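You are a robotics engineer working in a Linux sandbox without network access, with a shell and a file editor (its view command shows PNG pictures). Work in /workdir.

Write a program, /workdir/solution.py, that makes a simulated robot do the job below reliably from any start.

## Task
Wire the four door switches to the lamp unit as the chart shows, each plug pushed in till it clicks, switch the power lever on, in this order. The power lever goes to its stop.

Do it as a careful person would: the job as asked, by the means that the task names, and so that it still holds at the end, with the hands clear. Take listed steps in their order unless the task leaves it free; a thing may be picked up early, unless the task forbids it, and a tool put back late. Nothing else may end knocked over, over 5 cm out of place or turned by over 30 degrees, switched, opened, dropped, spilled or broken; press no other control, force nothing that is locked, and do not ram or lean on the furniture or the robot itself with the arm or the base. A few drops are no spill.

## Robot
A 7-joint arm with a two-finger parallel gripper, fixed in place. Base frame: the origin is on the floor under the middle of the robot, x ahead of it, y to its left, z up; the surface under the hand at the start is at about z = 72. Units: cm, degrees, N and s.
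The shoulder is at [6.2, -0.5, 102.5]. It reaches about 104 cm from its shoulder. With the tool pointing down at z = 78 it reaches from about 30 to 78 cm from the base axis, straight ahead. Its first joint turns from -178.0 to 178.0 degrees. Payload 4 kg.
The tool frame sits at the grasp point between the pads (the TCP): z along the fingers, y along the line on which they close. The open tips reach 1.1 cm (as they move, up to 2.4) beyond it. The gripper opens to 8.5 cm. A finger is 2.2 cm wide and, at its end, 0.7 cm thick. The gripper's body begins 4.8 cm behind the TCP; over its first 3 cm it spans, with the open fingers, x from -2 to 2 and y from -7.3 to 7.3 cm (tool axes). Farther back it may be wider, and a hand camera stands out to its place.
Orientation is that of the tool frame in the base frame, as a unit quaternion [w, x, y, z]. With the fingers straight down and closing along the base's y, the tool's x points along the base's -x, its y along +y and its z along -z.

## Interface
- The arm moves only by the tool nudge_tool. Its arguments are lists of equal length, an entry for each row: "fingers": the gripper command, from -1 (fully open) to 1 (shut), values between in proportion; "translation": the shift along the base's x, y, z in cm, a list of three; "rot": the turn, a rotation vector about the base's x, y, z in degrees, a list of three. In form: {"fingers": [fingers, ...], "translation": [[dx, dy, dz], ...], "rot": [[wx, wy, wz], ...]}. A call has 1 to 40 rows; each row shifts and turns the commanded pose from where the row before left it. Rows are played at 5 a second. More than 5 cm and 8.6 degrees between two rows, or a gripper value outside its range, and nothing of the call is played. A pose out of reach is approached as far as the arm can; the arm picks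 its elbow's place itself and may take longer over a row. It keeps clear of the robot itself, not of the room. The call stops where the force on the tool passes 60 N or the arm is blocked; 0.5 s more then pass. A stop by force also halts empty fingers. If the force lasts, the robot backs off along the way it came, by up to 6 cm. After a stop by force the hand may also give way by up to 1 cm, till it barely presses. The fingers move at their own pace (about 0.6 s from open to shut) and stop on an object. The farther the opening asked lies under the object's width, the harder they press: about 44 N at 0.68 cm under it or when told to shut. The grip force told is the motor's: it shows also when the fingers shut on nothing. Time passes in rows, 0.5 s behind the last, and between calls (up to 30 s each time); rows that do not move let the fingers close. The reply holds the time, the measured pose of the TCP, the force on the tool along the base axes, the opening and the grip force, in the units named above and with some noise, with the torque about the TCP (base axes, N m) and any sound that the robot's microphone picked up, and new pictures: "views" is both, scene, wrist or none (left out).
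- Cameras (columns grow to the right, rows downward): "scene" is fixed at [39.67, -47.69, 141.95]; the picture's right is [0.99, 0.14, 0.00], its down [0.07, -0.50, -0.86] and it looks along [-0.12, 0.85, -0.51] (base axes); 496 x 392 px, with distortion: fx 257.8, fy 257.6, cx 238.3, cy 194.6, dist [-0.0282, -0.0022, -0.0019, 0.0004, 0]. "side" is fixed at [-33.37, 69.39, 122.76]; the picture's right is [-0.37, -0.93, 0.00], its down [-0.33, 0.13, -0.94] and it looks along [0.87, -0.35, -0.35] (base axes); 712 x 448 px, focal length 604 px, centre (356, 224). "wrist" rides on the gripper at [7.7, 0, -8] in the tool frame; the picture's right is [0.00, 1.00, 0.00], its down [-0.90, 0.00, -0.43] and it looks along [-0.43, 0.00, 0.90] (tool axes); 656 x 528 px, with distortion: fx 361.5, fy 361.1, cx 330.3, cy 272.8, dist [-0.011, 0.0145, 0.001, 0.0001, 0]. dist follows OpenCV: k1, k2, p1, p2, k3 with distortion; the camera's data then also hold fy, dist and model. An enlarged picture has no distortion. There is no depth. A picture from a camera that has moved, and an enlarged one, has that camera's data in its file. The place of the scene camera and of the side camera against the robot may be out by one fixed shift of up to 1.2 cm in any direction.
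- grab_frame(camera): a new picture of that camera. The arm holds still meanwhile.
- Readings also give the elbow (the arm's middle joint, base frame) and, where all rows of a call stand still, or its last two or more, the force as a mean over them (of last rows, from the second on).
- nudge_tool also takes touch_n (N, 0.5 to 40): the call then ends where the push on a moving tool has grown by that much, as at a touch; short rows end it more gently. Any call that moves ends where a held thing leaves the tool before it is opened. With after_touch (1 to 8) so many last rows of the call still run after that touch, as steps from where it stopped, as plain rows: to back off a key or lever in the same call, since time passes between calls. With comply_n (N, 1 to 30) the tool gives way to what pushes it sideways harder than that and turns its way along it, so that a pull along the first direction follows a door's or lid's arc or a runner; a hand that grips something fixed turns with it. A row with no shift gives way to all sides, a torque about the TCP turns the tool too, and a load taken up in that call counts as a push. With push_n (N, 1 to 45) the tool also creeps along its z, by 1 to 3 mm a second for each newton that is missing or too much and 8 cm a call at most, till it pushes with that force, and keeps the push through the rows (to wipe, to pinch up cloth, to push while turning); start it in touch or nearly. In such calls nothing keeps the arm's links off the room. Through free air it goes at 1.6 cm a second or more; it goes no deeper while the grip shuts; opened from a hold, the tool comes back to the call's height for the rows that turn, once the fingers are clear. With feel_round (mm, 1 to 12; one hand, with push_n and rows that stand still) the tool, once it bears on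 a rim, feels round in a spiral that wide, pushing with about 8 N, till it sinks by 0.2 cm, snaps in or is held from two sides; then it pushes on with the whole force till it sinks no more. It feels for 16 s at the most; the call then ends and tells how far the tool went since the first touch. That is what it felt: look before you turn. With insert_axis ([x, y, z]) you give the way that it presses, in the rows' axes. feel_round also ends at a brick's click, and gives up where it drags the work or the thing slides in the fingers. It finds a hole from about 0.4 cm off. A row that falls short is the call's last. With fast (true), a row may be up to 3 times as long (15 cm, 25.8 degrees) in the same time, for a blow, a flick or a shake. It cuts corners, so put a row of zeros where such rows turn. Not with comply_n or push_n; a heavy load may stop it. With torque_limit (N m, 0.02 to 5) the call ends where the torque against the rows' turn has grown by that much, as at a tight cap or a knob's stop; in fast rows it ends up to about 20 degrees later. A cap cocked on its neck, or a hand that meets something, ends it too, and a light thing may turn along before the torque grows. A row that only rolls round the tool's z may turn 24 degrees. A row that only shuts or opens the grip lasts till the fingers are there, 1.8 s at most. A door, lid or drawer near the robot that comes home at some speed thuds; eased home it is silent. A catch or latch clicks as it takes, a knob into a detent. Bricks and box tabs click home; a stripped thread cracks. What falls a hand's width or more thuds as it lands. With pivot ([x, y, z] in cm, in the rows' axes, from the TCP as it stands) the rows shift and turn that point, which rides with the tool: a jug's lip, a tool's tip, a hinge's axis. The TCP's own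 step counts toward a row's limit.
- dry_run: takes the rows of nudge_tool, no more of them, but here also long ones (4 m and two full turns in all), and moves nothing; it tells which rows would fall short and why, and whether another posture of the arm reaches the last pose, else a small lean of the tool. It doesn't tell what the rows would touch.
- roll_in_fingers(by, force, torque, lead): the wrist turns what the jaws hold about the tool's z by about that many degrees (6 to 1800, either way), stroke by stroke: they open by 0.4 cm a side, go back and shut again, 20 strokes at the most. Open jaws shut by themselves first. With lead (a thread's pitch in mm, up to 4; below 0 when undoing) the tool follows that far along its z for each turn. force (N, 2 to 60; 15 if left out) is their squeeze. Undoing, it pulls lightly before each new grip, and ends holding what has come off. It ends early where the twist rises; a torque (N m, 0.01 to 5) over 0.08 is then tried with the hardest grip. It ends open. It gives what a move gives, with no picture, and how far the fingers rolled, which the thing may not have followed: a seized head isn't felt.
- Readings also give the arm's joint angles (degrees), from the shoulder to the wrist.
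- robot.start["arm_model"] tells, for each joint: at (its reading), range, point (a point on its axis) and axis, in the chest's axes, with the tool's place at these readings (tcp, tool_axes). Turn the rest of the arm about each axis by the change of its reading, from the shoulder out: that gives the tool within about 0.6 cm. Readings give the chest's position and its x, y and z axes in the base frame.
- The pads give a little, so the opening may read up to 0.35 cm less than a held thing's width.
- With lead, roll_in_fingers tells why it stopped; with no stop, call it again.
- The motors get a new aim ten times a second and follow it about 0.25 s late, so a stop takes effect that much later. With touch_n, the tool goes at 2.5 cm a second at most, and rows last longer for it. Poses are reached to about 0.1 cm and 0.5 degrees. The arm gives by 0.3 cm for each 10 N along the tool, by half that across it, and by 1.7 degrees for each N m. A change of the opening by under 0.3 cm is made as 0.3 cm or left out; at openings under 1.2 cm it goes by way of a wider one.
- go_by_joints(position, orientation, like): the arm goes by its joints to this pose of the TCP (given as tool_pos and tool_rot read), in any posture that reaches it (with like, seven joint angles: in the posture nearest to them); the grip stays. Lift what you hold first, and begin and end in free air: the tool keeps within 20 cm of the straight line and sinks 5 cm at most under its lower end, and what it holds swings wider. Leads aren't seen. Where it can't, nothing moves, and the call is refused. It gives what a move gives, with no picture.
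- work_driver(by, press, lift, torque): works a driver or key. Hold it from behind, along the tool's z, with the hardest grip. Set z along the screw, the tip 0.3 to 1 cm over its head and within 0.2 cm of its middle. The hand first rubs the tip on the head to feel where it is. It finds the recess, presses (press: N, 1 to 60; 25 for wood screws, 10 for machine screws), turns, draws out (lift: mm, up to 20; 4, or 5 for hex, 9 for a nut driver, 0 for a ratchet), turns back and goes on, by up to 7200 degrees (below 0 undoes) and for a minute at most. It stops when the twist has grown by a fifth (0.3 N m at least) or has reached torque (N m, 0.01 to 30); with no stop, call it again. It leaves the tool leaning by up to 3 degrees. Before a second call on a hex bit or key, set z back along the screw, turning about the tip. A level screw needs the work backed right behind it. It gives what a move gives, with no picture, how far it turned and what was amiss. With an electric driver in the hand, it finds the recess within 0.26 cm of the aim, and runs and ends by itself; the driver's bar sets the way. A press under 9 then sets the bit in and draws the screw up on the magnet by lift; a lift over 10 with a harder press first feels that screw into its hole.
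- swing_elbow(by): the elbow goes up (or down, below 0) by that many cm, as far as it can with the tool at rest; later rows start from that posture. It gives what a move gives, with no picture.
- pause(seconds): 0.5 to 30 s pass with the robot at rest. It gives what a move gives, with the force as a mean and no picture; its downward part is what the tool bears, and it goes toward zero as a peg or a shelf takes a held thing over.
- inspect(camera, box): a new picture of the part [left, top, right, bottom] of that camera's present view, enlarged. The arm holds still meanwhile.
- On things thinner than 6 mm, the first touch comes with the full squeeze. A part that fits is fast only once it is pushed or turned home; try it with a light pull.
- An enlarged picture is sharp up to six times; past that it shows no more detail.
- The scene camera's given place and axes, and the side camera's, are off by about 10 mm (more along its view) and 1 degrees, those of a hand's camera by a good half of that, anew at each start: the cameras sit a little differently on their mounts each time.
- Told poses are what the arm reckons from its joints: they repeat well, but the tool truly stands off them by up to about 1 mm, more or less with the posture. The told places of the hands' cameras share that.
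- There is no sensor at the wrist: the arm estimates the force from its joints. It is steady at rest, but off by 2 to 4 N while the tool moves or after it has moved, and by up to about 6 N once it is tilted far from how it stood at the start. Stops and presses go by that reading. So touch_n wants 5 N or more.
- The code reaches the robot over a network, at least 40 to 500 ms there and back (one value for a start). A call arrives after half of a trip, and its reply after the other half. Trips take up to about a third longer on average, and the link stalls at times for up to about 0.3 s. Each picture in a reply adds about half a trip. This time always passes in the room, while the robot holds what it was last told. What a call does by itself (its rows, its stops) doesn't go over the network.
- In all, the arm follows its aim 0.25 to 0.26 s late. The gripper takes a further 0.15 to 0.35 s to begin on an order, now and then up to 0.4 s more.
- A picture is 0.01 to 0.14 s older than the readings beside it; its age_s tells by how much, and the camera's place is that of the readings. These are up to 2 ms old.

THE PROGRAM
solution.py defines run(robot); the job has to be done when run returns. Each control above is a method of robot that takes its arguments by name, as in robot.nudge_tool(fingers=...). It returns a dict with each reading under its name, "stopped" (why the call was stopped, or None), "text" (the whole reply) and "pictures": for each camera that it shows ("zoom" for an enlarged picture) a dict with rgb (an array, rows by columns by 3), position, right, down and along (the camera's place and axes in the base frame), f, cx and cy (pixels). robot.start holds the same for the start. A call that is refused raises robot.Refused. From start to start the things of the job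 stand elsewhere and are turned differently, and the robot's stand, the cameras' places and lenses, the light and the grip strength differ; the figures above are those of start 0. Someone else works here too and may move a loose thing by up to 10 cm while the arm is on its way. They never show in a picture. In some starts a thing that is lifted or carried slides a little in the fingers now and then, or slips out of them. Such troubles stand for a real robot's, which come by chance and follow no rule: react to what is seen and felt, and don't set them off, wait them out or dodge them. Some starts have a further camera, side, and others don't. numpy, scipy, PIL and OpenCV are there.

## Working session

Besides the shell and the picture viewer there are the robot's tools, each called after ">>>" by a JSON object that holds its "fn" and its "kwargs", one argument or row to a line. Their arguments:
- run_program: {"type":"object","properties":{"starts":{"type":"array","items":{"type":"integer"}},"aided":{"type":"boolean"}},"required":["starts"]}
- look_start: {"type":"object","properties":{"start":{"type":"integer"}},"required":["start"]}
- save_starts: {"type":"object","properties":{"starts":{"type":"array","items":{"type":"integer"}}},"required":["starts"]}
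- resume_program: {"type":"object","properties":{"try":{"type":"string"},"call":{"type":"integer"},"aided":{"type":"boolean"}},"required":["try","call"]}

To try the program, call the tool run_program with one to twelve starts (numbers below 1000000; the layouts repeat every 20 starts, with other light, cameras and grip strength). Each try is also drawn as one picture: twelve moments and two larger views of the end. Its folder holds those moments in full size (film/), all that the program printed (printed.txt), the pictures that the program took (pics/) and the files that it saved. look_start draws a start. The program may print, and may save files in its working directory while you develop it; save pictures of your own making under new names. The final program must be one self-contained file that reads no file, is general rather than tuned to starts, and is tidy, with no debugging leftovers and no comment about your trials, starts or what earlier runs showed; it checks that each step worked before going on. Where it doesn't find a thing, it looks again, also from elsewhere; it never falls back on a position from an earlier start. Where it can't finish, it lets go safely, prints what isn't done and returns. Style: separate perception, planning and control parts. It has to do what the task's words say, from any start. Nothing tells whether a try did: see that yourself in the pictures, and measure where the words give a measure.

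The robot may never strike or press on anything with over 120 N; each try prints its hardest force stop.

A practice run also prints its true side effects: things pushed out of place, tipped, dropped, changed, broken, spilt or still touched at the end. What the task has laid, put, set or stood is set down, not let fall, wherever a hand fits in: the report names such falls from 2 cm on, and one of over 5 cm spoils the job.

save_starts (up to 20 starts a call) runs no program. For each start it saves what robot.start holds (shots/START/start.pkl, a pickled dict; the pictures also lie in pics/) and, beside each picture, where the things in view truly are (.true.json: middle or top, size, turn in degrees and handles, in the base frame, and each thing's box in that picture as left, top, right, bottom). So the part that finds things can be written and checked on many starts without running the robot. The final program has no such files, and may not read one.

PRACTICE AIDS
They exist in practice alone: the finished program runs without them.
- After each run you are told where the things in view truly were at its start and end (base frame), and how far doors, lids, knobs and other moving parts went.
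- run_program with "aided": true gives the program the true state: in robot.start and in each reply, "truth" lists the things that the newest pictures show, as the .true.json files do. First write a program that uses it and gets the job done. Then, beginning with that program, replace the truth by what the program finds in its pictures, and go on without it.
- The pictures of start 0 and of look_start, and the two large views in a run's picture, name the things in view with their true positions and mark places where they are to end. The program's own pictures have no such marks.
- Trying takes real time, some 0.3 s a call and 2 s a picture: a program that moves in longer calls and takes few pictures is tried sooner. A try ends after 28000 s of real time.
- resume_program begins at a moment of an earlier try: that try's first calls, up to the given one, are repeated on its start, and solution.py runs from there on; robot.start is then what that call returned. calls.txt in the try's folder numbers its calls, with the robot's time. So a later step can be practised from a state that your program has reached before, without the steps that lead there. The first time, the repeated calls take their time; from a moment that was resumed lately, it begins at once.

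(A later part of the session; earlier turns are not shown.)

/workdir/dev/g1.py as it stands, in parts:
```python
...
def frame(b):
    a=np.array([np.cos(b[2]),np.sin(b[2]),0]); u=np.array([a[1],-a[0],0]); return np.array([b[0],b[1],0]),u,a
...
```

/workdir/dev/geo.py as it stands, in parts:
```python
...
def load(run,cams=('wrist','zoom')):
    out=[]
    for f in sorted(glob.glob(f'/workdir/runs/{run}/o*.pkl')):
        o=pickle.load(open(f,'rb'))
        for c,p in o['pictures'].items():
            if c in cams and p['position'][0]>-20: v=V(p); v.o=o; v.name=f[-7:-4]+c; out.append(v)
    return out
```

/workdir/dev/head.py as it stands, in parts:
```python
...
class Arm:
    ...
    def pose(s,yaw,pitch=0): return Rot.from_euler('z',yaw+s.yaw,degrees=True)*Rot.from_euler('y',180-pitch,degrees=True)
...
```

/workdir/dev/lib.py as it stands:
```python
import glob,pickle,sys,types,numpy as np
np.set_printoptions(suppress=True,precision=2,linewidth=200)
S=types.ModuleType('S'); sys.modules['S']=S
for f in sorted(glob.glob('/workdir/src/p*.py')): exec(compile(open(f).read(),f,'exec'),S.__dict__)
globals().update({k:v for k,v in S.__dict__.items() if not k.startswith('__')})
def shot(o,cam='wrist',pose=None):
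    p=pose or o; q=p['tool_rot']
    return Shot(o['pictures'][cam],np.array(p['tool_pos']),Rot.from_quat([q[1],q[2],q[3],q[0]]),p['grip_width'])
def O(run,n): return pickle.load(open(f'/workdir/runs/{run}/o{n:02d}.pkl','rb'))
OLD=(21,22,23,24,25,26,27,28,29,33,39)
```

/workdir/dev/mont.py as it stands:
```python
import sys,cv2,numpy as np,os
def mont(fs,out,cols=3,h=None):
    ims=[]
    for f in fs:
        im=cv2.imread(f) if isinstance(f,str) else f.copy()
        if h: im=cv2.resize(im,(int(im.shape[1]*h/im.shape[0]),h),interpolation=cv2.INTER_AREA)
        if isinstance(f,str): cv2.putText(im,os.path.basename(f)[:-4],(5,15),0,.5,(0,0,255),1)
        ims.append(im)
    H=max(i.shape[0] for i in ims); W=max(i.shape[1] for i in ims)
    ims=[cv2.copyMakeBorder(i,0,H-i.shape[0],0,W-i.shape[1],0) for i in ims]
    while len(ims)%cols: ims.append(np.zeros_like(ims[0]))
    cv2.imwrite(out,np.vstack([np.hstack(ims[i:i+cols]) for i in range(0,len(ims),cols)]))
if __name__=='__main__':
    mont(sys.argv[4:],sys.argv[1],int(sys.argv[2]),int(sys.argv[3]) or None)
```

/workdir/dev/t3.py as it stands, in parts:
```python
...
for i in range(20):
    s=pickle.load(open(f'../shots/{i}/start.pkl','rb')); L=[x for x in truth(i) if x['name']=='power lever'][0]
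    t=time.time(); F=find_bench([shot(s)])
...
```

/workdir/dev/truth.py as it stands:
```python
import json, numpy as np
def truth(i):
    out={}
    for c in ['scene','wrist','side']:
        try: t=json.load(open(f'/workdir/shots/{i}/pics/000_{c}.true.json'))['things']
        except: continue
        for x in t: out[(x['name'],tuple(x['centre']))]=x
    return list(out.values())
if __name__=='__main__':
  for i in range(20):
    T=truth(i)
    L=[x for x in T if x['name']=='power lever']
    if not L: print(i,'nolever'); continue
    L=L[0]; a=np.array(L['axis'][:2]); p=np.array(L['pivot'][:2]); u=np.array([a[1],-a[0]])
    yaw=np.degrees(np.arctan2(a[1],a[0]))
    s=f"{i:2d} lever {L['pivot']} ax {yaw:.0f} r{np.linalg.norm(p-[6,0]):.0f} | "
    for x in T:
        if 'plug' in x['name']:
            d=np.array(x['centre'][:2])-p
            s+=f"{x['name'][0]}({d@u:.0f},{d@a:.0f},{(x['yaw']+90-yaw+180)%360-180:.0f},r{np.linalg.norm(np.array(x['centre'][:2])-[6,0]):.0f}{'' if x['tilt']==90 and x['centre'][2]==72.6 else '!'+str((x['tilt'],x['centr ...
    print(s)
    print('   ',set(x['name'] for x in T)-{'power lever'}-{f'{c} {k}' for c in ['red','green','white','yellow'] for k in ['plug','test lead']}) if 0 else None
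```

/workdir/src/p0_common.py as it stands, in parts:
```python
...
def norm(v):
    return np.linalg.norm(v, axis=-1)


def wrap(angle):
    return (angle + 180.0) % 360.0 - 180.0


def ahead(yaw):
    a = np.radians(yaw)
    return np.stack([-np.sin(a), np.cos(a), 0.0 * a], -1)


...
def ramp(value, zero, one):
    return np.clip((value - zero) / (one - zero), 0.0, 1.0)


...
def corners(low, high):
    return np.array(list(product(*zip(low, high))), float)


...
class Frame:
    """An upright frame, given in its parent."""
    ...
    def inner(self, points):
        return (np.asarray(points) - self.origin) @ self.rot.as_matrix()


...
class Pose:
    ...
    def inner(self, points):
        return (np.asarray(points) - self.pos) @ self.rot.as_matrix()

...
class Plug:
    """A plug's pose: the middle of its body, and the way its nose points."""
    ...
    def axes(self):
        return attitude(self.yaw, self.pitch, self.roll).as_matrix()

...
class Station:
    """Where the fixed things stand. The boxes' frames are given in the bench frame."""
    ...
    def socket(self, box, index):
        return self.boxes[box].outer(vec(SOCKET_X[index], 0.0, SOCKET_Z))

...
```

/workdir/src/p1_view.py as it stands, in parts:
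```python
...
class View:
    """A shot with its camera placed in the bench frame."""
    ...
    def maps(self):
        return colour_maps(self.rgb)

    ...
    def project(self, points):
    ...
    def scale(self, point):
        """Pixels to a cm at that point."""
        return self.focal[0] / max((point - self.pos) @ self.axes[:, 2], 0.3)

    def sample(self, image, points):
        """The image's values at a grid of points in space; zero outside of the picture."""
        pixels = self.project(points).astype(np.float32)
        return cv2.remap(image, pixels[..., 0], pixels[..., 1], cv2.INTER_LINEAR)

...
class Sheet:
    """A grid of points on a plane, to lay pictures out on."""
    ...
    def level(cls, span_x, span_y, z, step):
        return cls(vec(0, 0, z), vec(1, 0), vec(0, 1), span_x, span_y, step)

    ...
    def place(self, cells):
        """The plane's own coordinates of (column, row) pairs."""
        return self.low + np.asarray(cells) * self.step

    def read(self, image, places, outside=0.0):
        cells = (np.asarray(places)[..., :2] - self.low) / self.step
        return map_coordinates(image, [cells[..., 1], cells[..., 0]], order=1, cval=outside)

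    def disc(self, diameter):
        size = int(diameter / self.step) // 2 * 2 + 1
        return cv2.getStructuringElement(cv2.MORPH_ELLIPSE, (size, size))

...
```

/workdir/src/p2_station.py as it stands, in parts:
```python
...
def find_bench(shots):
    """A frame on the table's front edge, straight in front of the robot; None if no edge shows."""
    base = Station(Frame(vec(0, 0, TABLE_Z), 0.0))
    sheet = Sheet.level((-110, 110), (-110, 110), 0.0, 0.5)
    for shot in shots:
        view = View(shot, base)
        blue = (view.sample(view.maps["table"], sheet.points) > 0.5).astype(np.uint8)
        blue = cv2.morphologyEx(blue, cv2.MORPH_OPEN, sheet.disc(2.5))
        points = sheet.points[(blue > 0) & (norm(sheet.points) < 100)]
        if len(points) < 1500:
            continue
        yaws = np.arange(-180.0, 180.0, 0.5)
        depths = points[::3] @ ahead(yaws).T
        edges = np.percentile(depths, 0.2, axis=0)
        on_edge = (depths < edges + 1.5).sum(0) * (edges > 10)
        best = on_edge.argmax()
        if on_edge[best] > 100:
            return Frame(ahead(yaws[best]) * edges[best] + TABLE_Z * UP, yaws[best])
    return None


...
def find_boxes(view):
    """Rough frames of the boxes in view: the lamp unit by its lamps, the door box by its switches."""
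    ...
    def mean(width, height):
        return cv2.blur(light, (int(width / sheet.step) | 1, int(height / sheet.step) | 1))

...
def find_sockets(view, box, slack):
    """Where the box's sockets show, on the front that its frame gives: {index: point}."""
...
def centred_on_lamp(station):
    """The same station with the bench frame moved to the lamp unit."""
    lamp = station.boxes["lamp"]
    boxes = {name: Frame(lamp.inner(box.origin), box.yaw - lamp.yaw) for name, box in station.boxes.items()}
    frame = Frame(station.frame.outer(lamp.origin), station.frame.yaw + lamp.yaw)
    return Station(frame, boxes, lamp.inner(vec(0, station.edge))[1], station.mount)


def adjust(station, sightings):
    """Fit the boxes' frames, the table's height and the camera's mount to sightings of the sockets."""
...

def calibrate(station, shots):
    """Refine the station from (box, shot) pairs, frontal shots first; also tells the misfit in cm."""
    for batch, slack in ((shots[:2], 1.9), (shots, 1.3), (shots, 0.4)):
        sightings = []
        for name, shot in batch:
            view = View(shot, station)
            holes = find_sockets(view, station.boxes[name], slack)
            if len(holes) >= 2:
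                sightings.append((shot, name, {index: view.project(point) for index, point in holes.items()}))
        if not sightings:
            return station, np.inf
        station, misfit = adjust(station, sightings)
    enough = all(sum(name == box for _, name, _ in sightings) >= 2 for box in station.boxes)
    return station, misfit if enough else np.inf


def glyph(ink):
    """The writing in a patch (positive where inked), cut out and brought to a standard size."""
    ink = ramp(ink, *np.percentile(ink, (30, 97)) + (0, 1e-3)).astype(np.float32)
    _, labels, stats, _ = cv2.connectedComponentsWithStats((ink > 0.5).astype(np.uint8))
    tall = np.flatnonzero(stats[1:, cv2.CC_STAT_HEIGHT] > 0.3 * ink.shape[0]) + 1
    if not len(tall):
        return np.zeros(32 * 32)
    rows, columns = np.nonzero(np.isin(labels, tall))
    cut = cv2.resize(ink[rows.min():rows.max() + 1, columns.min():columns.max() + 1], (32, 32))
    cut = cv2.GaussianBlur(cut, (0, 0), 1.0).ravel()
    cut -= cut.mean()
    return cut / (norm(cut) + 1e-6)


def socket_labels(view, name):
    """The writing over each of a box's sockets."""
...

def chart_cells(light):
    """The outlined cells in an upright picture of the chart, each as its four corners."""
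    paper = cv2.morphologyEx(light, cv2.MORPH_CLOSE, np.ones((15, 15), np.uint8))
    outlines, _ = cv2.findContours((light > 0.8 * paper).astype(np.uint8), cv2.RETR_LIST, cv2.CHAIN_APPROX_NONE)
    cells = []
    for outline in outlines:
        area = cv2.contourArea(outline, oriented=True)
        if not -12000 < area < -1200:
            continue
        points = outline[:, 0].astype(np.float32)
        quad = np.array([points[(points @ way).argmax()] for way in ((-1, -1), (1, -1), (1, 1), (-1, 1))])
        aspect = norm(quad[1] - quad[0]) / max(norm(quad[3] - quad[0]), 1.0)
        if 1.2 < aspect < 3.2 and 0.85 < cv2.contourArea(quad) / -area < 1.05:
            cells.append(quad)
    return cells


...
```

View /workdir/dev/a.png

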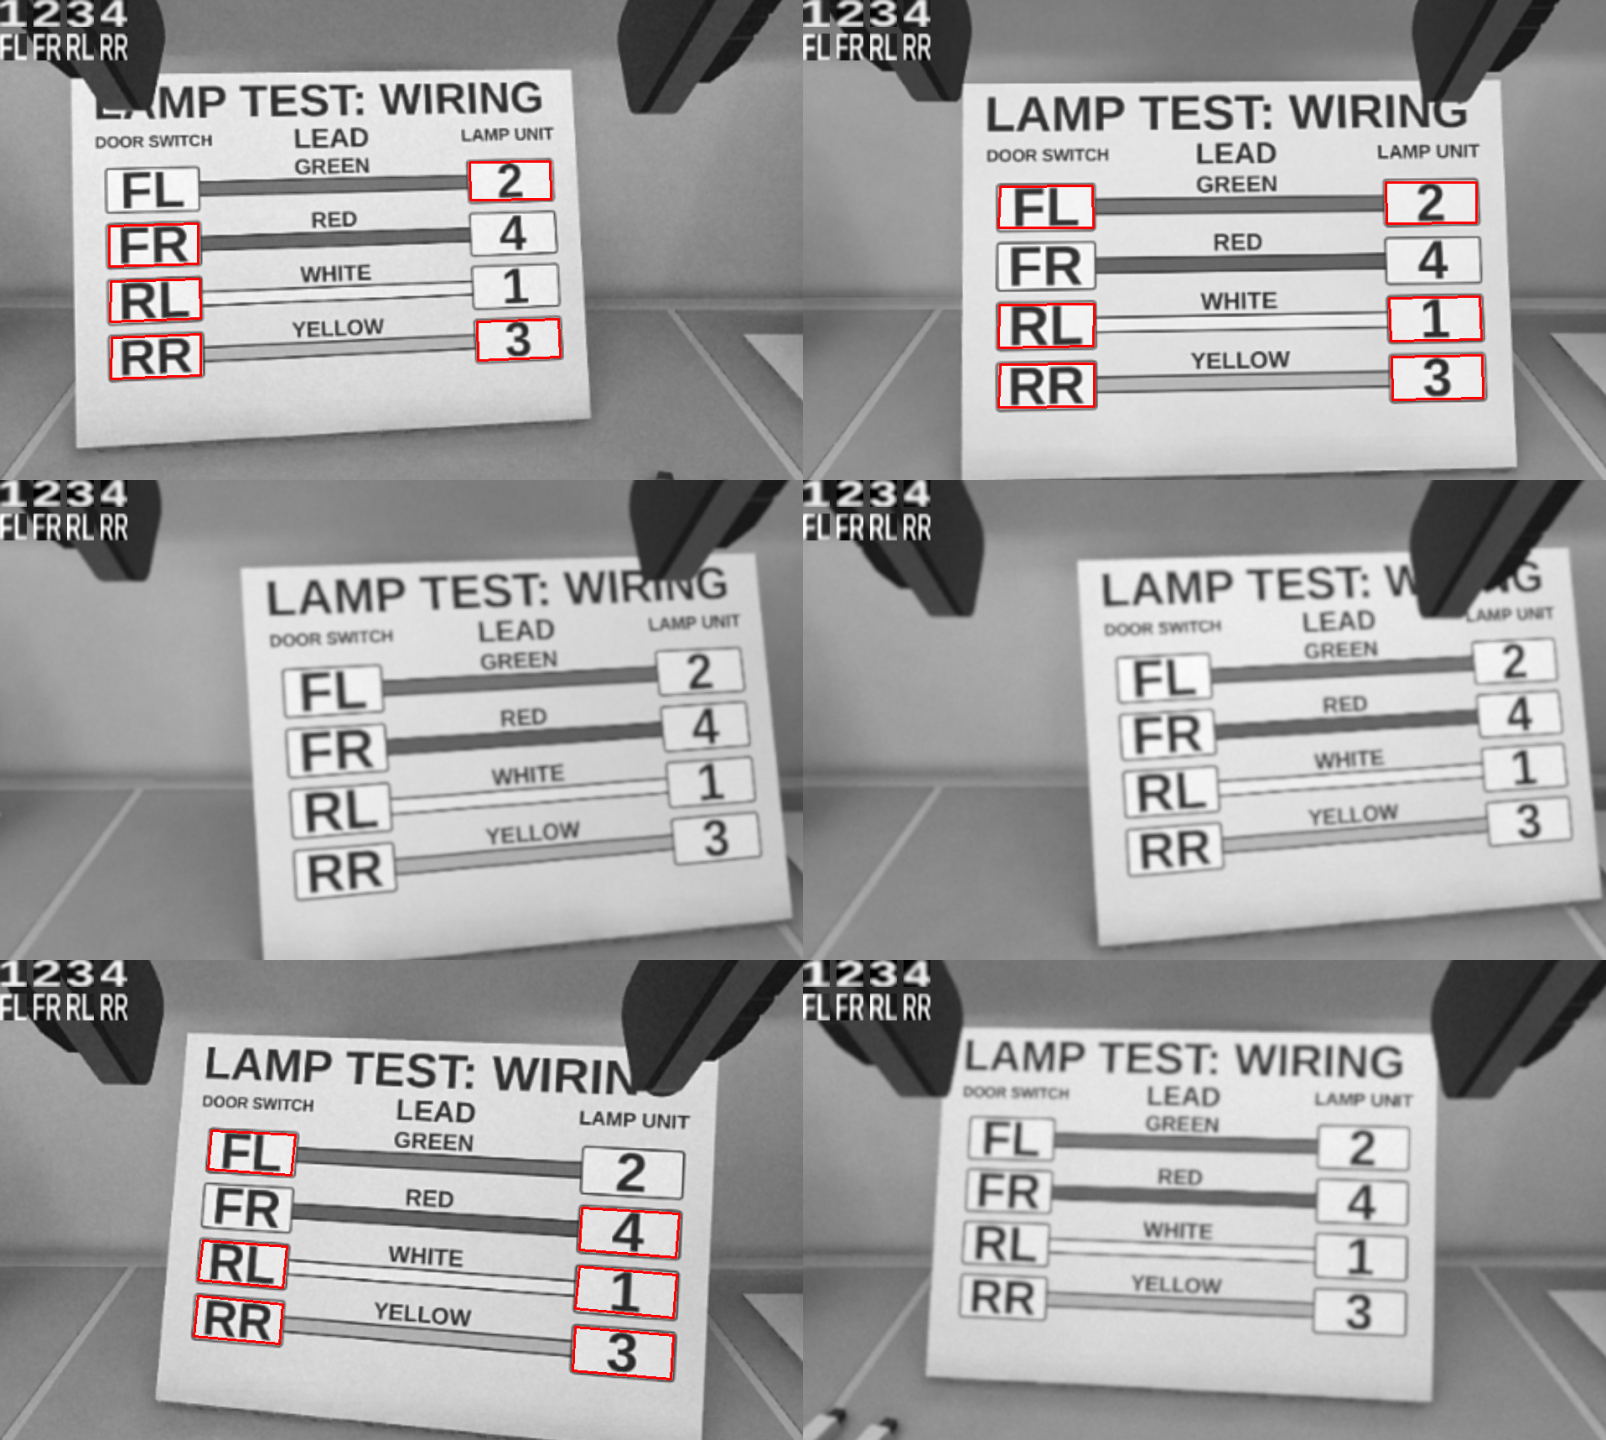

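```bash
cd /workdir/src; python3 - <<'E'
s=open('p2_station.py').read()
i=s.index('def chart_cells')
s=s[:i]+'''def chart_bar(mask, sheet):
    """The left and the right end of the longest level bar in a mask, or None."""
    mask = cv2.morphologyEx((mask > 0.5).astype(np.uint8), cv2.MORPH_OPEN, sheet.disc(0.6))
    count, labels = cv2.connectedComponents(mask)
    longest, ends = 10.0, None
    for label in range(1, count):
        places = sheet.place(np.argwhere(labels == label)[:, ::-1])
        if np.ptp(places[:, 0]) > longest:
            slope, height = np.polyfit(places[:, 0], places[:, 1], 1)
            if abs(slope) < 0.5 and np.std(places[:, 1] - slope * places[:, 0]) < 0.8:
                xs = np.array([places[:, 0].min(), places[:, 0].max()])
                longest, ends = np.ptp(xs), np.stack([xs, height + slope * xs], -1)
    return ends


def chart_rows(light, sheet, bars, colours, labels):
    """Read the cells at both ends of the bars, given the rows' colours from the top down."""
    on_chart = [(end, row) for row, colour in enumerate(colours) if colour in bars for end in (0, 1)]
    on_sheet = np.concatenate([bars[colour] for colour in colours if colour in bars])
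    to_sheet, _ = cv2.findHomography(np.float32(on_chart), np.float32(on_sheet))
    if to_sheet is None:
        return 0.0, None
    wiring, worst = {colour: {} for colour in colours}, 1.0
    for name, middle in (("door", -0.172), ("lamp", 1.172)):
        written = []
        for row in range(4):
            cell = np.stack(np.meshgrid(middle + np.linspace(-0.14, 0.14, 80), row + np.linspace(-0.34, 0.34, 44)), -1)
            written.append(glyph(-sheet.read(light, cv2.perspectiveTransform(cell, to_sheet))))
        likeness = np.array(written) @ labels[name].T
        _, sockets = linear_sum_assignment(-likeness)
        worst = min(worst, likeness[range(4), sockets].min())
        for colour, index in zip(colours, sockets):
            wiring[colour][name] = int(index)
    return worst, wiring


def read_chart(view, labels):
    """The wiring as {colour: {box: socket index}}, or None if the chart does not read clearly."""
    sheet = Sheet(vec(0, 27, 0), vec(1, 0), vec(0, 0.45, 0.89), (-55, 32), (0, 40), 0.08)
    bars = {colour: chart_bar(view.sample(view.maps[colour], sheet.points), sheet)
            for colour in COLOURS if colour != "white"}
    if any(bar is None for bar in bars.values()):
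        return None
    order = sorted(bars, key=lambda colour: -bars[colour][:, 1].mean())
    light = view.sample(view.grey, sheet.points)
    readings = [chart_rows(light, sheet, bars, order[:row] + ["white"] + order[row:], labels) for row in range(4)]
    likeness, wiring = max(readings, key=lambda reading: reading[0])
    return wiring if likeness > 0.6 else None


'''
open('p2_station.py','w').write(s)
E
cd ../dev; cat > t4.py <<'E'
from lib import *
import lib
sts=pickle.load(open('sts.pkl','rb'))
orig=S.chart_rows
def cr(*a):
    r=orig(*a); print(round(r[0],2),end=' '); return r
S.chart_rows=cr
ol=S.linear_sum_assignment
for s in OLD:
    run=f'007_start{s}'; st=sts[s]
    labels={n:socket_labels(View(shot(O(run,k)),st),n) for n,k in (('lamp',4),('door',7))}
    for sh in (shot(O(run,1)),shot(O(run,2),'zoom',O(run,1))):
        w=read_chart(View(sh,st),labels); print(w and ''.join(f"{c[0]}{v['door']}{v['lamp']} " for c,v in w.items()),end=' | ')
    print(s)
s=pickle.load(open(f'../shots/15/start.pkl','rb'))
base = Station(Frame(vec(0, 0, TABLE_Z), 0.0)); sheet = Sheet.level((-110, 110), (-110, 110), 0.0, 0.5); view=View(shot(s),base)
cv2.imwrite('a.png',np.hstack([view.sample(view.maps['table'],sheet.points)*255,view.sample(view.grey,sheet.points)]))
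E
python3 t4.py
```

```text
-0.12 -0.26 0.95 -0.06 g01 r13 w20 y32  | -0.11 -0.22 0.96 -0.06 g01 r13 w20 y32  | 21
-0.06 -0.26 0.91 -0.03 g01 r13 w20 y32  | -0.05 -0.21 0.96 -0.03 g01 r13 w20 y32  | 22
-0.01 -0.05 0.93 0.0 g01 r13 w20 y32  | -0.1 -0.08 0.89 0.0 g01 r13 w20 y32  | 23
-0.18 0.04 0.82 0.0 g01 r13 w20 y32  | -0.18 -0.04 0.86 0.0 g01 r13 w20 y32  | 24
-0.06 -0.11 0.95 0.0 g01 r13 w20 y32  | -0.11 -0.27 0.95 -0.11 g01 r13 w20 y32  | 25
-0.17 -0.14 0.88 0.0 g01 r13 w20 y32  | -0.16 -0.14 0.84 -0.05 g01 r13 w20 y32  | 26
-0.03 -0.24 0.95 -0.07 g01 r13 w20 y32  | -0.12 -0.22 0.95 -0.12 g01 r13 w20 y32  | 27
-0.15 -0.2 0.94 -0.12 g01 r13 w20 y32  | -0.09 -0.19 -0.03 -0.09 None | 28
-0.06 -0.04 0.96 0.0 g01 r13 w20 y32  | -0.14 -0.21 0.96 -0.14 g01 r13 w20 y32  | 29
0.0 -0.28 0.92 -0.09 g01 r13 w20 y32  | -0.17 0.03 0.86 -0.15 g01 r13 w20 y32  | 33
-0.07 -0.24 0.94 0.0 g01 r13 w20 y32  | -0.11 -0.23 0.93 -0.11 g01 r13 w20 y32  | 39[ WARN:0@8.607] global loadsave.cpp:1063 imwrite_ Unsupported depth image for selected encoder is fallbacked to CV_8U.
```

View /workdir/dev/a.png

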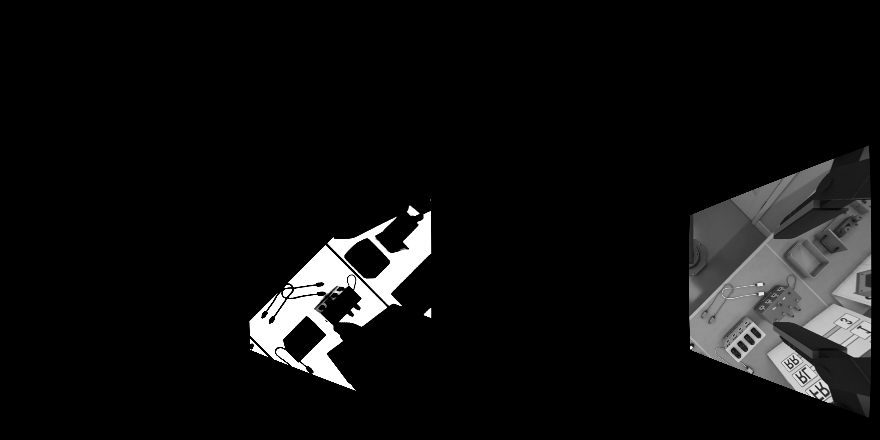

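```bash
cd /workdir/src; python3 - <<'E'
s=open('p2_station.py').read()
s=s.replace('''        points = sheet.points[(blue > 0) & (norm(sheet.points) < 100)]
        if len(points) < 1500:
            continue
        yaws = np.arange(-180.0, 180.0, 0.5)
        depths = points[::3] @ ahead(yaws).T
        edges = np.percentile(depths, 0.2, axis=0)
        on_edge = (depths < edges + 1.5).sum(0) * (edges > 10)
        best = on_edge.argmax()
        if on_edge[best] > 100:
''','''        seen = cv2.erode((view.sample(view.grey, sheet.points) > 0).astype(np.uint8), sheet.disc(3.0))
        border = cv2.morphologyEx(blue, cv2.MORPH_GRADIENT, sheet.disc(1.0)) & blue & seen
        points = sheet.points[border > 0]
        if len(points) < 200:
            continue
        yaws = np.arange(-180.0, 180.0, 0.5)
        depths = points @ ahead(yaws).T
        edges = np.percentile(depths, 0.5, axis=0)
        on_edge = (depths < edges + 0.8).sum(0) * (edges > 10)
        best = on_edge.argmax()
        if on_edge[best] > 30:
''')
open('p2_station.py','w').write(s)
E
cd ../dev; cat > t5.py <<'E'
from lib import *
from truth import truth
for i in range(20):
    s=pickle.load(open(f'../shots/{i}/start.pkl','rb')); L=[x for x in truth(i) if x['name']=='power lever'][0]
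    F=find_bench([shot(s)])
    print(i,F and (float(F.yaw+90),F.inner(L['pivot'])[:2]),end=' | ')
print()
sts=pickle.load(open('sts.pkl','rb'))
for s in OLD:
    run=f'007_start{s}'; st=sts[s]
    shots=[(n,shot(O(run,k))) for n,k in (('lamp',4),('door',7),('lamp',3),('lamp',5),('door',6),('door',8),('lamp',11),('door',10))]
    sig=[]
    for n,sh in shots:
        v=View(sh,st); h=find_sockets(v,st.boxes[n],.4); sig.append((sh,n,{i:v.project(p) for i,p in h.items()}))
    def run_(sig):
        def varied(change):
            boxes = {name: Frame(box.origin + vec(x, y, change[6]), box.yaw + yaw) for (name, box), (x, y, yaw) in zip(st.boxes.items(), change[7:].reshape(-1, 3))}
            return replace(st, boxes=boxes, mount=st.mount + change[:6])
        def misses(change):
            trial, rows = varied(change), []
            for sh, name, pixels in sig:
                view = View(sh, trial)
                rows += [(view.project(trial.socket(name, i)) - pixels[i]) / view.scale(trial.socket(name, i)) for i in pixels]
            return np.concatenate(rows)
        r=least_squares(misses,np.zeros(13),diff_step=None,x_scale='jac'); n=centred_on_lamp(varied(r.x))
        C=np.linalg.inv(r.jac.T@r.jac)*r.fun.var(); sd=np.sqrt(np.diag(C))
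        print(s,round(n.frame.yaw,2),round(n.frame.origin[2],2),n.boxes['door'].origin,round(n.boxes['door'].yaw,2),n.mount[:3],np.degrees(n.mount[3:]),'rms',round(r.fun.std(),3),'sd',sd[:3],np.degrees(sd[3:6]),sd[6:10])
    run_(sig[:6])
E
python3 t5.py
```

```text
0 (45.5, array([10.58, 20.98])) | 1 (45.0, array([ 5.02, 20.79])) | 2 (44.5, array([14.4 , 21.19])) | 3 (45.0, array([15.06, 20.79])) | 4 (45.0, array([ 0.  , 20.86])) | 5 (44.5, array([ 9.45, 20.81])) | 6 (45.0, array([ 5.02, 19.73])) | 7 (44.5, array([ 9.34, 19.6 ])) | 8 (0.5, array([ 0.54, 20.58])) | 9 (0.0, array([ 0. , 20.7])) | 10 (45.0, array([ 5.02, 21.14])) | 11 (44.5, array([ 4.52, 20.36])) | 12 (45.0, array([10.04, 21.57])) | 13 (-0.5, array([-0.59, 21.32])) | 14 (45.5, array([10.63, 20.49])) | 15 (45.0, array([10.04, 21.21])) | 16 (45.0, array([ 9.97, 21.14])) | 17 (45.0, array([10.04, 20.86])) | 18 (44.5, array([ 4.48, 20.87])) | 19 (44.5, array([-0.43, 19.84])) | 
21 -45.63 71.99 [-21.99  -0.23   0.  ] -0.05 [ 0.01 -0.15  0.06] [-0.17  0.15  0.43] rms 0.015 sd [0.11 0.05 0.02] [0.12 0.26 0.27] [0.02 0.01 0.01 0.35]
22 -45.0 72.01 [-22.02   0.01   0.  ] 0.01 [-0.05 -0.34 -0.46] [ 0.18  0.11 -0.24] rms 0.01 sd [0.07 0.03 0.02] [0.08 0.18 0.18] [0.01 0.01 0.   0.23]
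23 -44.6 72.01 [-22.01   0.13   0.  ] -0.05 [-0.   -0.17  0.54] [ 0.48 -0.12 -0.15] rms 0.012 sd [0.08 0.04 0.02] [0.1  0.21 0.21] [0.02 0.01 0.01 0.27]
24 -45.19 72.03 [-21.99  -0.06   0.  ] 0.01 [ 0.38 -0.12 -0.44] [-0.24  0.29  0.28] rms 0.011 sd [0.08 0.04 0.02] [0.09 0.2  0.2 ] [0.02 0.01 0.01 0.26]
25 -45.68 72.1 [-21.97  -0.24   0.  ] 0.01 [0.35 0.42 0.28] [0.59 0.1  0.56] rms 0.012 sd [0.09 0.04 0.02] [0.1  0.22 0.23] [0.02 0.01 0.01 0.3 ]
26 -44.91 71.95 [-22.01   0.05   0.  ] -0.03 [ 0.01  0.27 -0.91] [0.16 0.12 0.1 ] rms 0.013 sd [0.09 0.05 0.02] [0.1  0.22 0.23] [0.02 0.01 0.01 0.3 ]
27 -44.89 72.09 [-22.     0.04   0.  ] -0.02 [0.16 0.33 0.53] [-0.53  0.65 -0.33] rms 0.012 sd [0.08 0.04 0.02] [0.09 0.21 0.21] [0.02 0.01 0.01 0.27]
28 -89.95 72.09 [-21.99   0.02   0.  ] -0.02 [ 0.13  0.12 -0.49] [ 0.47  0.15 -0.41] rms 0.007 sd [0.05 0.03 0.01] [0.06 0.13 0.13] [0.01 0.   0.   0.17]
29 -90.46 72.12 [-21.97  -0.19   0.  ] 0.01 [-0.07  0.4   0.02] [-0.31  0.46  0.36] rms 0.016 sd [0.12 0.06 0.03] [0.13 0.29 0.29] [0.02 0.01 0.01 0.38]
33 -90.11 72.1 [-22.    -0.08   0.  ] -0.01 [-0.01  0.59  0.49] [ 0.19 -0.48  0.15] rms 0.011 sd [0.08 0.04 0.02] [0.09 0.2  0.2 ] [0.01 0.01 0.01 0.26]
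39 -45.13 72.03 [-22.01  -0.07   0.  ] 0.01 [ 0.08 -0.39  0.23] [-0.01 -0.17  0.17] rms 0.009 sd [0.06 0.03 0.01] [0.07 0.15 0.15] [0.01 0.   0.   0.2 ]
```

```bash
cd /workdir/src; python3 - <<'E'
s=open('p2_station.py').read()
i=s.index('def calibrate'); j=s.index('def glyph')
s=s[:i]+'''def calibrate(station, shots):
    """Refine the station from shots of the sockets, two frontal ones first; also tells the misfit in cm."""
    for batch, slack in ((shots[:2], 1.9), (shots, 1.0), (shots, 0.3)):
        sightings = []
        for view, name in product([View(shot, station) for shot in batch], station.boxes):
            holes = find_sockets(view, station.boxes[name], slack)
            if len(holes) >= (2 if slack < 1.5 else 4):
                sightings.append((view.shot, name, {index: view.project(point) for index, point in holes.items()}))
        if not sightings:
            return station, np.inf
        station, misfit = adjust(station, sightings)
    enough = all(sum(name == box for _, name, _ in sightings) >= 3 for box in station.boxes)
    return station, misfit if enough else np.inf


'''+s[j:]
open('p2_station.py','w').write(s)
E
cd ../dev; cat > t3.py <<'E'
from lib import *
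import time
sts={}
for s in OLD:
    run=f'007_start{s}'; st0=pickle.load(open(f'../shots/{s%20}/start.pkl','rb'))
    st=Station(find_bench([shot(st0)])); o=O(run,0); L=[x for x in o['truth'] if x['name']=='power lever'][0]
    t=time.time(); b=find_boxes(View(shot(o),st))
    st=centred_on_lamp(replace(st,boxes=b))
    shots=[shot(O(run,k)) for k in (4,7,3,5,6,8,0,10,11)]
    st,mis=calibrate(st,shots); sts[s]=st
    print(s,st.frame.inner(L['pivot']),round(st.frame.origin[2],2),round(st.frame.yaw,2),st.boxes['door'].origin,round(st.boxes['door'].yaw,2),st.mount[:3],np.degrees(st.mount[3:]),round(mis,3),''.join(str(len(find_sockets(View(sh,st),st.boxes[n],.4))) for sh in shots for n in st.boxes),round(time.time()-t,1))
pickle.dump(sts,open('sts.pkl','wb'))
E
python3 t3.py
```

```text
21 [-0.11  2.28  7.42] 71.98 -45.01 [-22.01   0.     0.  ] -0.04 [-0.13 -0.17  0.06] [-0.19  0.5  -0.1 ] 0.015 412440400414443443 5.1
22 [-0.07  2.23  7.39] 72.01 -45.03 [-22.01  -0.     0.  ] 0.01 [-0.04 -0.32 -0.47] [ 0.24  0.06 -0.23] 0.008 412440400414443443 5.2
23 [0.15 2.26 7.38] 72.02 -45.01 [-22.01  -0.     0.  ] -0.02 [ 0.08 -0.22  0.52] [ 0.36 -0.32  0.18] 0.017 412440400414443443 5.0
24 [-0.13  2.3   7.38] 72.02 -45.07 [-22.    -0.01   0.  ] -0.02 [ 0.36 -0.16 -0.43] [-0.3   0.35  0.17] 0.016 422441400414443443 5.3
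25 [-0.    2.22  7.35] 72.05 -45.0 [-22.     0.01   0.  ] 0.01 [0.27 0.37 0.33] [ 0.55  0.32 -0.03] 0.018 411440400404442443 5.7
26 [0.1  2.34 7.44] 71.96 -44.98 [-22.01   0.02   0.  ] -0.07 [-0.02  0.29 -0.93] [0.2  0.16 0.21] 0.016 422441400414443443 5.1
27 [-0.08  2.26  7.33] 72.07 -44.97 [-22.01   0.01   0.  ] -0.01 [0.2  0.32 0.53] [-0.53  0.56 -0.26] 0.015 411440400404442443 5.0
28 [0.09 2.25 7.31] 72.09 -89.99 [-22.   0.   0.] -0.03 [ 0.12  0.09 -0.49] [ 0.41  0.18 -0.34] 0.01 412440400414443443 4.9
29 [-0.15  2.35  7.24] 72.16 -90.06 [-21.97  -0.02   0.  ] 0.01 [-0.13  0.47  0.03] [-0.21  0.63 -0.03] 0.021 411440400414443442 5.9
33 [0.06 2.22 7.29] 72.11 -89.98 [-21.99  -0.01   0.  ] -0.03 [0.01 0.59 0.48] [ 0.18 -0.51  0.05] 0.016 412440400414442442 5.4
39 [0.01 2.24 7.37] 72.03 -44.98 [-22.    -0.01   0.  ] 0.02 [ 0.02 -0.39  0.21] [ 0.01 -0.01  0.02] 0.015 412440400414443443 5.5
```

```bash
cd /workdir/src; cat > p3_leads.py <<'E'
# ======================================================================================
# Perception: plugs, cords and clutter
# ======================================================================================

def plug_parts():
    """The convex parts of a plug in its own frame, each with whether it is black."""
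    def ring(radius, y):
        angles = np.radians(np.arange(0, 360, 45))
        return np.stack([radius * np.cos(angles), np.full(8, y), radius * np.sin(angles)], -1)

    body, nose = np.array(BODY) / 2, np.array(NOSE) / 2
    return [(corners(-body, body), False),
            (corners((-nose[0], body[1], -nose[2]), (nose[0], NOSE_TIP, nose[2])), True),
            (np.concatenate([ring(0.40, -body[1]), ring(0.26, -BOOT_END)]), True),
            (np.concatenate([ring(CORD_RADIUS, -BOOT_END), ring(CORD_RADIUS, -BOOT_END - 0.7)]), False)]


PLUG_PARTS = plug_parts()
PLUG_POINTS = np.concatenate([points for points, _ in PLUG_PARTS])
PART_ENDS = np.cumsum([len(points) for points, _ in PLUG_PARTS])[:-1]
PART_MIDDLES = np.array([points.mean(0) for points, _ in PLUG_PARTS])


class Patch:
    """The part of a view around one plug, against which poses of the plug are tried."""

    def __init__(self, view, colour, middle, per_cm, visible=None):
        self.view, self.per_cm = view, per_cm
        self.zoom = per_cm / view.scale(middle)
        self.side = int(9 * per_cm)
        self.corner = view.project(middle) - self.side / 2 / self.zoom
        shift = np.float32([[self.zoom, 0, -self.zoom * self.corner[0]], [0, self.zoom, -self.zoom * self.corner[1]]])
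        self.visible, self.tinted, self.black = (
            cv2.warpAffine(image, shift, (self.side, self.side))
            for image in (view.clear if visible is None else visible, view.maps[colour], view.maps["black"]))
        self.gains = [(2 * share - 1) * self.visible for share in (self.tinted, self.black)]

    def drawn(self, plug):
        """A label picture of the plug: 1 body, 2 nose, 3 boot, 4 cord."""
        pixels = (self.view.project(PLUG_POINTS @ plug.axes.T + plug.pos) - self.corner) * self.zoom
        parts = np.split(np.clip(pixels * 16, -1e5, 1e5).round().astype(np.int32), PART_ENDS)
        labels = np.zeros((self.side, self.side), np.uint8)
        nose_nearest = (self.view.pos - plug.pos) @ plug.axes[:, 1] > BODY[1] / 2
        boot_nearest = (self.view.pos - plug.pos) @ plug.axes[:, 1] < -BODY[1] / 2
        for part in (3, 2, 0, 1) if nose_nearest else (1, 0, 2, 3) if boot_nearest else (3, 2, 1, 0):
            cv2.fillConvexPoly(labels, cv2.convexHull(parts[part]), part + 1, cv2.LINE_8, 4)
        return labels

    def score(self, plug):
        labels = self.drawn(plug)
        black = (labels == 2) | (labels == 3)
        return (self.gains[0][(labels > 0) & ~black].sum() + 1.5 * self.gains[1][black].sum()) / self.per_cm ** 2

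    def likeness(self, plug):
        """From 0 to 1: how well the body, the black ends and the surroundings agree with this pose."""
        labels = self.drawn(plug)
        around = cv2.dilate((labels == 1).astype(np.uint8), np.ones((int(0.8 * self.per_cm),) * 2, np.uint8))

        def share(image, mask):
            return (image * self.visible)[mask].sum() / max(mask.sum(), 1)

        ends = share(self.black, (labels == 2) | (labels == 3))
        spill = share(self.tinted, (around > 0) & (labels == 0))
        return share(self.tinted, labels == 1) * min(1.0, 0.2 + 1.4 * ends) * ramp(spill, 0.75, 0.25)


def climb(score, start, steps, rounds):
    """Pattern search for the highest score, halving the steps that many times."""
    best, steps = np.array(start, float), np.array(steps, float)
    top = score(best)
    moves = [np.diag(steps)[i] for i in np.flatnonzero(steps)]
    moves += [a + sign * b for a, b in combinations(moves, 2) for sign in (1, -1)] if len(moves) <= 3 else []
    for shrink in 0.5 ** np.arange(rounds):
        for _ in range(12):
            before = top
            for move, sign in product(moves, (shrink, -shrink)):
                value = score(best + sign * move)
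                if value > top:
                    best, top = best + sign * move, value
            if top == before:
                break
    return best, top


def fit_lying(patch, guess, rounds):
    """The best pose near the guess for a plug that lies on the table, and its score."""
    def plug(values):
        return replace(guess, pos=vec(values[0], values[1], guess.pos[2]), yaw=wrap(values[2]))

    values, top = climb(lambda v: patch.score(plug(v)), [*guess.pos[:2], guess.yaw], [0.3, 0.3, 8], rounds)
    return plug(values), top


def lying(place, yaw, on_side=False):
    return Plug(vec(place[0], place[1], BODY[0 if on_side else 2] / 2), yaw, 0.0, 90.0 * on_side)


def find_plugs(view, colour, sheet):
    """The plugs of that colour that lie within the sheet, best match first."""
    tinted = view.sample(view.maps[colour] * view.clear, sheet.points + 0.9 * UP)
    solid = cv2.morphologyEx((tinted > 0.5).astype(np.uint8), cv2.MORPH_CLOSE, sheet.disc(0.5))
    depth = cv2.distanceTransform(solid, cv2.DIST_L2, 5) * sheet.step
    wide = cv2.dilate((depth > 2.2).astype(np.uint8), sheet.disc(7.0))
    filled = cv2.GaussianBlur(solid.astype(np.float32), (0, 0), 0.6 / sheet.step) * (depth > 0.55) * (wide == 0)
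    seeds, plugs = [], []
    while filled.max() > 0.6 and len(seeds) < 14:
        row, column = np.unravel_index(filled.argmax(), filled.shape)
        seeds.append(sheet.place([column, row]))
        cv2.circle(filled, (int(column), int(row)), int(1.3 / sheet.step), 0, -1)
    for seed in seeds:
        patch = Patch(view, colour, vec(*seed, 0.65), 12)
        guesses = sorted((lying(seed, yaw) for yaw in range(0, 360, 20)), key=patch.score)[-3:]
        plug, _ = max((fit_lying(patch, guess, 2) for guess in guesses), key=lambda fit: fit[1])
        plugs.append(replace(plug, match=patch.likeness(plug)))
    return distinct([plug for plug in plugs if plug.match > 0.45])


def distinct(plugs):
    kept = []
    for plug in sorted(plugs, key=lambda p: -p.match):
        if all(norm(plug.pos - other.pos) > 1.3 for other in kept):
            kept.append(plug)
    return kept


def refine_plug(view, colour, rough):
    """A plug's exact pose on the table, flat or on its side, from a close view."""
    patch = Patch(view, colour, rough.pos, 36)
    flat, flat_score = fit_lying(patch, lying(rough.pos, rough.yaw), 5)
    side, side_score = fit_lying(patch, lying(flat.pos, flat.yaw, True), 5)
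    plug = side if side_score > flat_score else flat
    return replace(plug, match=patch.likeness(plug))


E
cd ../dev; cat >> lib.py <<'E'
def tplugs(T,st,c=None):
    out=[]
    for t in T:
        if t['name'].endswith('plug') and (c is None or t['name'].startswith(c)):
            yaw=wrap(t['yaw']-st.frame.yaw); p=st.frame.inner(t['centre'])-0.6*ahead(yaw); out.append((t['name'].split()[0],p,yaw,t))
    return out
def overlay(view,colour,plug,per=36):
    P=Patch(view,colour,plug.pos,per); z=P.zoom
    sh=np.float32([[z,0,-z*P.corner[0]],[0,z,-z*P.corner[1]]]); im=cv2.warpAffine(view.rgb[...,::-1],sh,(P.side,P.side)).copy()
    L=P.drawn(plug); e=(cv2.dilate(L,np.ones((2,2),np.uint8))!=cv2.erode(L,np.ones((2,2),np.uint8))); o=im.copy(); o[e]=(255,0,255)
    m=np.dstack([P.black,P.tinted,1-P.visible])*255
    return np.hstack([o,m.astype(np.uint8)])
E
cat > t6.py <<'E'
from lib import *
from mont import mont
import time
sts=pickle.load(open('sts.pkl','rb')); ims=[]
sheet=Sheet.level((-50,30),(-20,30),0,0.15)
for s in OLD:
    run=f'007_start{s}'; st=sts[s]; t0=time.time(); line=''
    for k in range(9,17):
        try: o=O(run,k)
        except: continue
        v=View(shot(o),st)
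        for c in COLOURS:
            T=tplugs(o['truth'],st,c)
            for p in find_plugs(v,c,sheet):
                d=[(norm(p.pos[:2]-t[1][:2]),wrap(p.yaw-t[2])) for t in T]; d=min(d) if d else (9,0)
                if d[0]>.4 or abs(d[1])>10: line+=f" BAD{k}{c[0]}{p.pos[:2]}m{p.match:.2f}d{d[0]:.1f},{d[1]:.0f}"
                elif k<13: line+=f" {c[0]}{p.match:.2f}"
                elif norm(p.pos-v.pos)<24:
                    q=refine_plug(v,c,p); t=min(T,key=lambda t:norm(t[1]-q.pos)); e=(t[1]-q.pos)@q.axes
                    line+=f" [{c[0]} {e[0]:.2f} {e[1]:.2f} {wrap(q.yaw-t[2]):.0f} m{q.match:.2f}{' SIDE' if q.on_side else ''}]"
                    if s in(21,26): ims.append(overlay(v,c,q))
    print(s,round(time.time()-t0,1),line)
mont(ims[:12],'a.png',3)
E
python3 t6.py
```

```text
21 10.1  r0.92 r0.92 y0.80 y0.76 r0.85 r0.84 y0.71 y0.69 g0.74 g0.72 g0.90 g0.88 [w 0.05 -0.07 -0 m0.96] [w 0.00 -0.10 -0 m0.92] BAD13w[ -5.   -19.55]m0.59d11.2,17 BAD13w[  3.1  -19.25]m0.50d4.5,-123 [y -0.08 -0.13 -0 m0.94] [y 0.18 0.03 -0 m0.95 SIDE] [g -0.12 0.07 -0 m0.96] [g -0.12 0.09 -1 m0.93]
22 10.4  r0.91 r0.87 y0.87 y0.84 r0.85 r0.85 y0.78 r0.84 r0.83 w0.94 w0.68 g0.89 g0.83 [w 0.07 0.09 -1 m0.96] [w 0.02 0.04 -1 m0.93] BAD14w[-15.8 -18.8]m0.60d27.9,-46 BAD15w[-17.3  -19.25]m0.61d29.5,-30 [g -0.13 -0.21 -1 m0.96] [g -0.22 -0.20 -2 m0.92]
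23 7.3  r0.87 y0.72 y0.71 r0.83 r0.81 w0.92 w0.91 g0.74 g0.56 [w -0.05 -0.03 -0 m0.95] [w -0.08 0.00 -1 m0.92] BAD13w[ -6.65 -18.5 ]m0.53d10.2,-114 BAD15w[-21.35  26.05]m0.55d37.7,-38 BAD15w[-27.35   8.8 ]m0.48d30.6,-158 [y 0.12 0.04 -0 m0.91] [y 0.22 0.15 -1 m0.93 SIDE] BAD16w[25.9 28.3]m0.51d42.5,-50 [g 0.07 -0.10 0 m0.93] [g 0.22 0.09 -0 m0.96 SIDE]
24 7.7  r0.87 r0.81 y0.77 y0.74 r0.82 r0.68 y0.61 r0.83 r0.71 g0.89 g0.84 w0.95 g0.94 g0.93 [w -0.02 -0.10 0 m0.97] [w -0.07 -0.05 -0 m0.94] BAD13w[ -3.35 -18.8 ]m0.59d8.8,-26 BAD13w[ -4.85 -18.65]m0.57d10.1,-34 BAD13w[  2.35 -18.95]m0.50d4.8,-134 BAD14w[ -2.  -18.8]m0.57d7.7,-134 [y -0.13 -0.01 -0 m0.92] [y 0.22 0.12 -1 m0.93 SIDE] [g -0.09 0.14 -0 m0.96] [g -0.17 0.14 -1 m0.92]
25 7.3  r0.94 r0.90 y0.68 y0.65 BAD10w[-35.9 -19.7]m0.45d45.2,-20 r0.83 r0.81 y0.51 y0.51 g0.72 BAD11g[17.95 12.55]m0.51d0.3,-178 w0.96 g0.83 g0.80 [w -0.06 -0.04 0 m0.96] [w -0.05 -0.05 -0 m0.92] BAD13w[  0.55 -18.8 ]m0.47d9.3,-32 [r -0.03 0.02 -0 m0.93] [r 0.25 0.09 -0 m0.95 SIDE] [g -0.16 -0.10 0 m0.96] [g 0.25 0.06 -0 m0.95 SIDE]
26 7.6  r0.92 r0.87 y0.70 y0.69 r0.87 r0.81 BAD10y[-35.75  16.9 ]m0.64d0.4,2 g0.84 g0.84 [w -0.01 0.05 0 m0.97] [w -0.09 0.11 -0 m0.94] [r 0.14 0.10 0 m0.92] [r 0.16 0.19 0 m0.95 SIDE] BAD15w[-19.25  27.55]m0.70d46.1,-40 [y 0.10 0.16 0 m0.91] [y 0.16 0.34 0 m0.92 SIDE] [g 0.12 -0.05 0 m0.97] [g 0.02 -0.05 -0 m0.93]
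27 5.9  y0.68 y0.65 r0.88 r0.83 y0.65 g0.64 g0.60 w0.91 w0.90 g0.71 g0.68 [w -0.09 -0.01 -0 m0.96] [w -0.02 0.04 -1 m0.92] BAD14w[-10.4 -19.4]m0.50d17.0,167 [g 0.02 0.10 0 m0.93] [g 0.27 0.21 -0 m0.93 SIDE]
28 7.5  r0.87 y0.85 y0.79 r0.86 r0.84 y0.73 BAD11w[ -4.4 -19.4]m0.57d8.6,-118 r0.83 r0.57 g0.83 w0.91 g0.91 g0.88 [w -0.08 0.16 1 m0.94] [w -0.14 0.14 0 m0.90] BAD13g[ -7.4  -21.35]m0.50d34.9,-80 BAD14w[  0.55 -19.4 ]m0.46d7.4,-126 BAD14g[  1.45 -20.75]m0.70d30.0,80 BAD14g[  2.8 -20.9]m0.51d29.7,100 [y 0.19 -0.17 -1 m0.94] [y 0.29 -0.07 0 m0.95 SIDE] [g 0.12 -0.22 0 m0.97] [g 0.02 -0.22 0 m0.92]
29 7.1  r0.91 y0.84 y0.80 r0.85 r0.85 y0.75 r0.81 g0.70 w0.92 w0.85 g0.85 g0.81 [w -0.18 -0.18 -1 m0.88] [w -0.09 -0.18 -0 m0.90] BAD13g[  7.15 -20.9 ]m0.58d31.4,-56 [r 0.04 0.21 -0 m0.92] [r 0.36 0.38 -0 m0.94 SIDE] [y -0.09 0.16 0 m0.92] [y 0.36 0.29 -0 m0.94 SIDE] [g -0.17 0.11 0 m0.94] [g 0.36 0.23 -0 m0.94 SIDE]
33 7.1  r0.87 y0.56 y0.55 r0.81 r0.80 y0.55 y0.55 w0.94 g0.71 g0.68 [w -0.09 0.02 -0 m0.96] [w -0.07 0.03 -0 m0.92] BAD13w[  4.75 -19.4 ]m0.63d6.9,-149 BAD13w[ -0.65 -18.65]m0.57d8.7,-129 BAD13w[  1.45 -18.8 ]m0.55d7.5,-129 [g 0.05 -0.16 0 m0.95] [g 0.31 -0.04 -1 m0.95 SIDE]
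39 9.0  r0.87 y0.83 y0.80 r0.85 r0.84 y0.61 BAD11w[ -3.5 -19.4]m0.55d13.8,-127 r0.83 r0.82 g0.75 g0.64 w0.97 g0.89 g0.85 [w 0.00 0.01 0 m0.96] [w -0.02 0.03 0 m0.92] BAD13w[  4.3  -18.65]m0.54d7.7,-119 BAD13w[  1.75 -18.5 ]m0.53d9.1,-115 [y -0.03 -0.07 -0 m0.95] [y 0.23 0.07 -1 m0.94 SIDE] [g -0.03 -0.03 -0 m0.95] [g -0.06 0.04 -1 m0.91]
```

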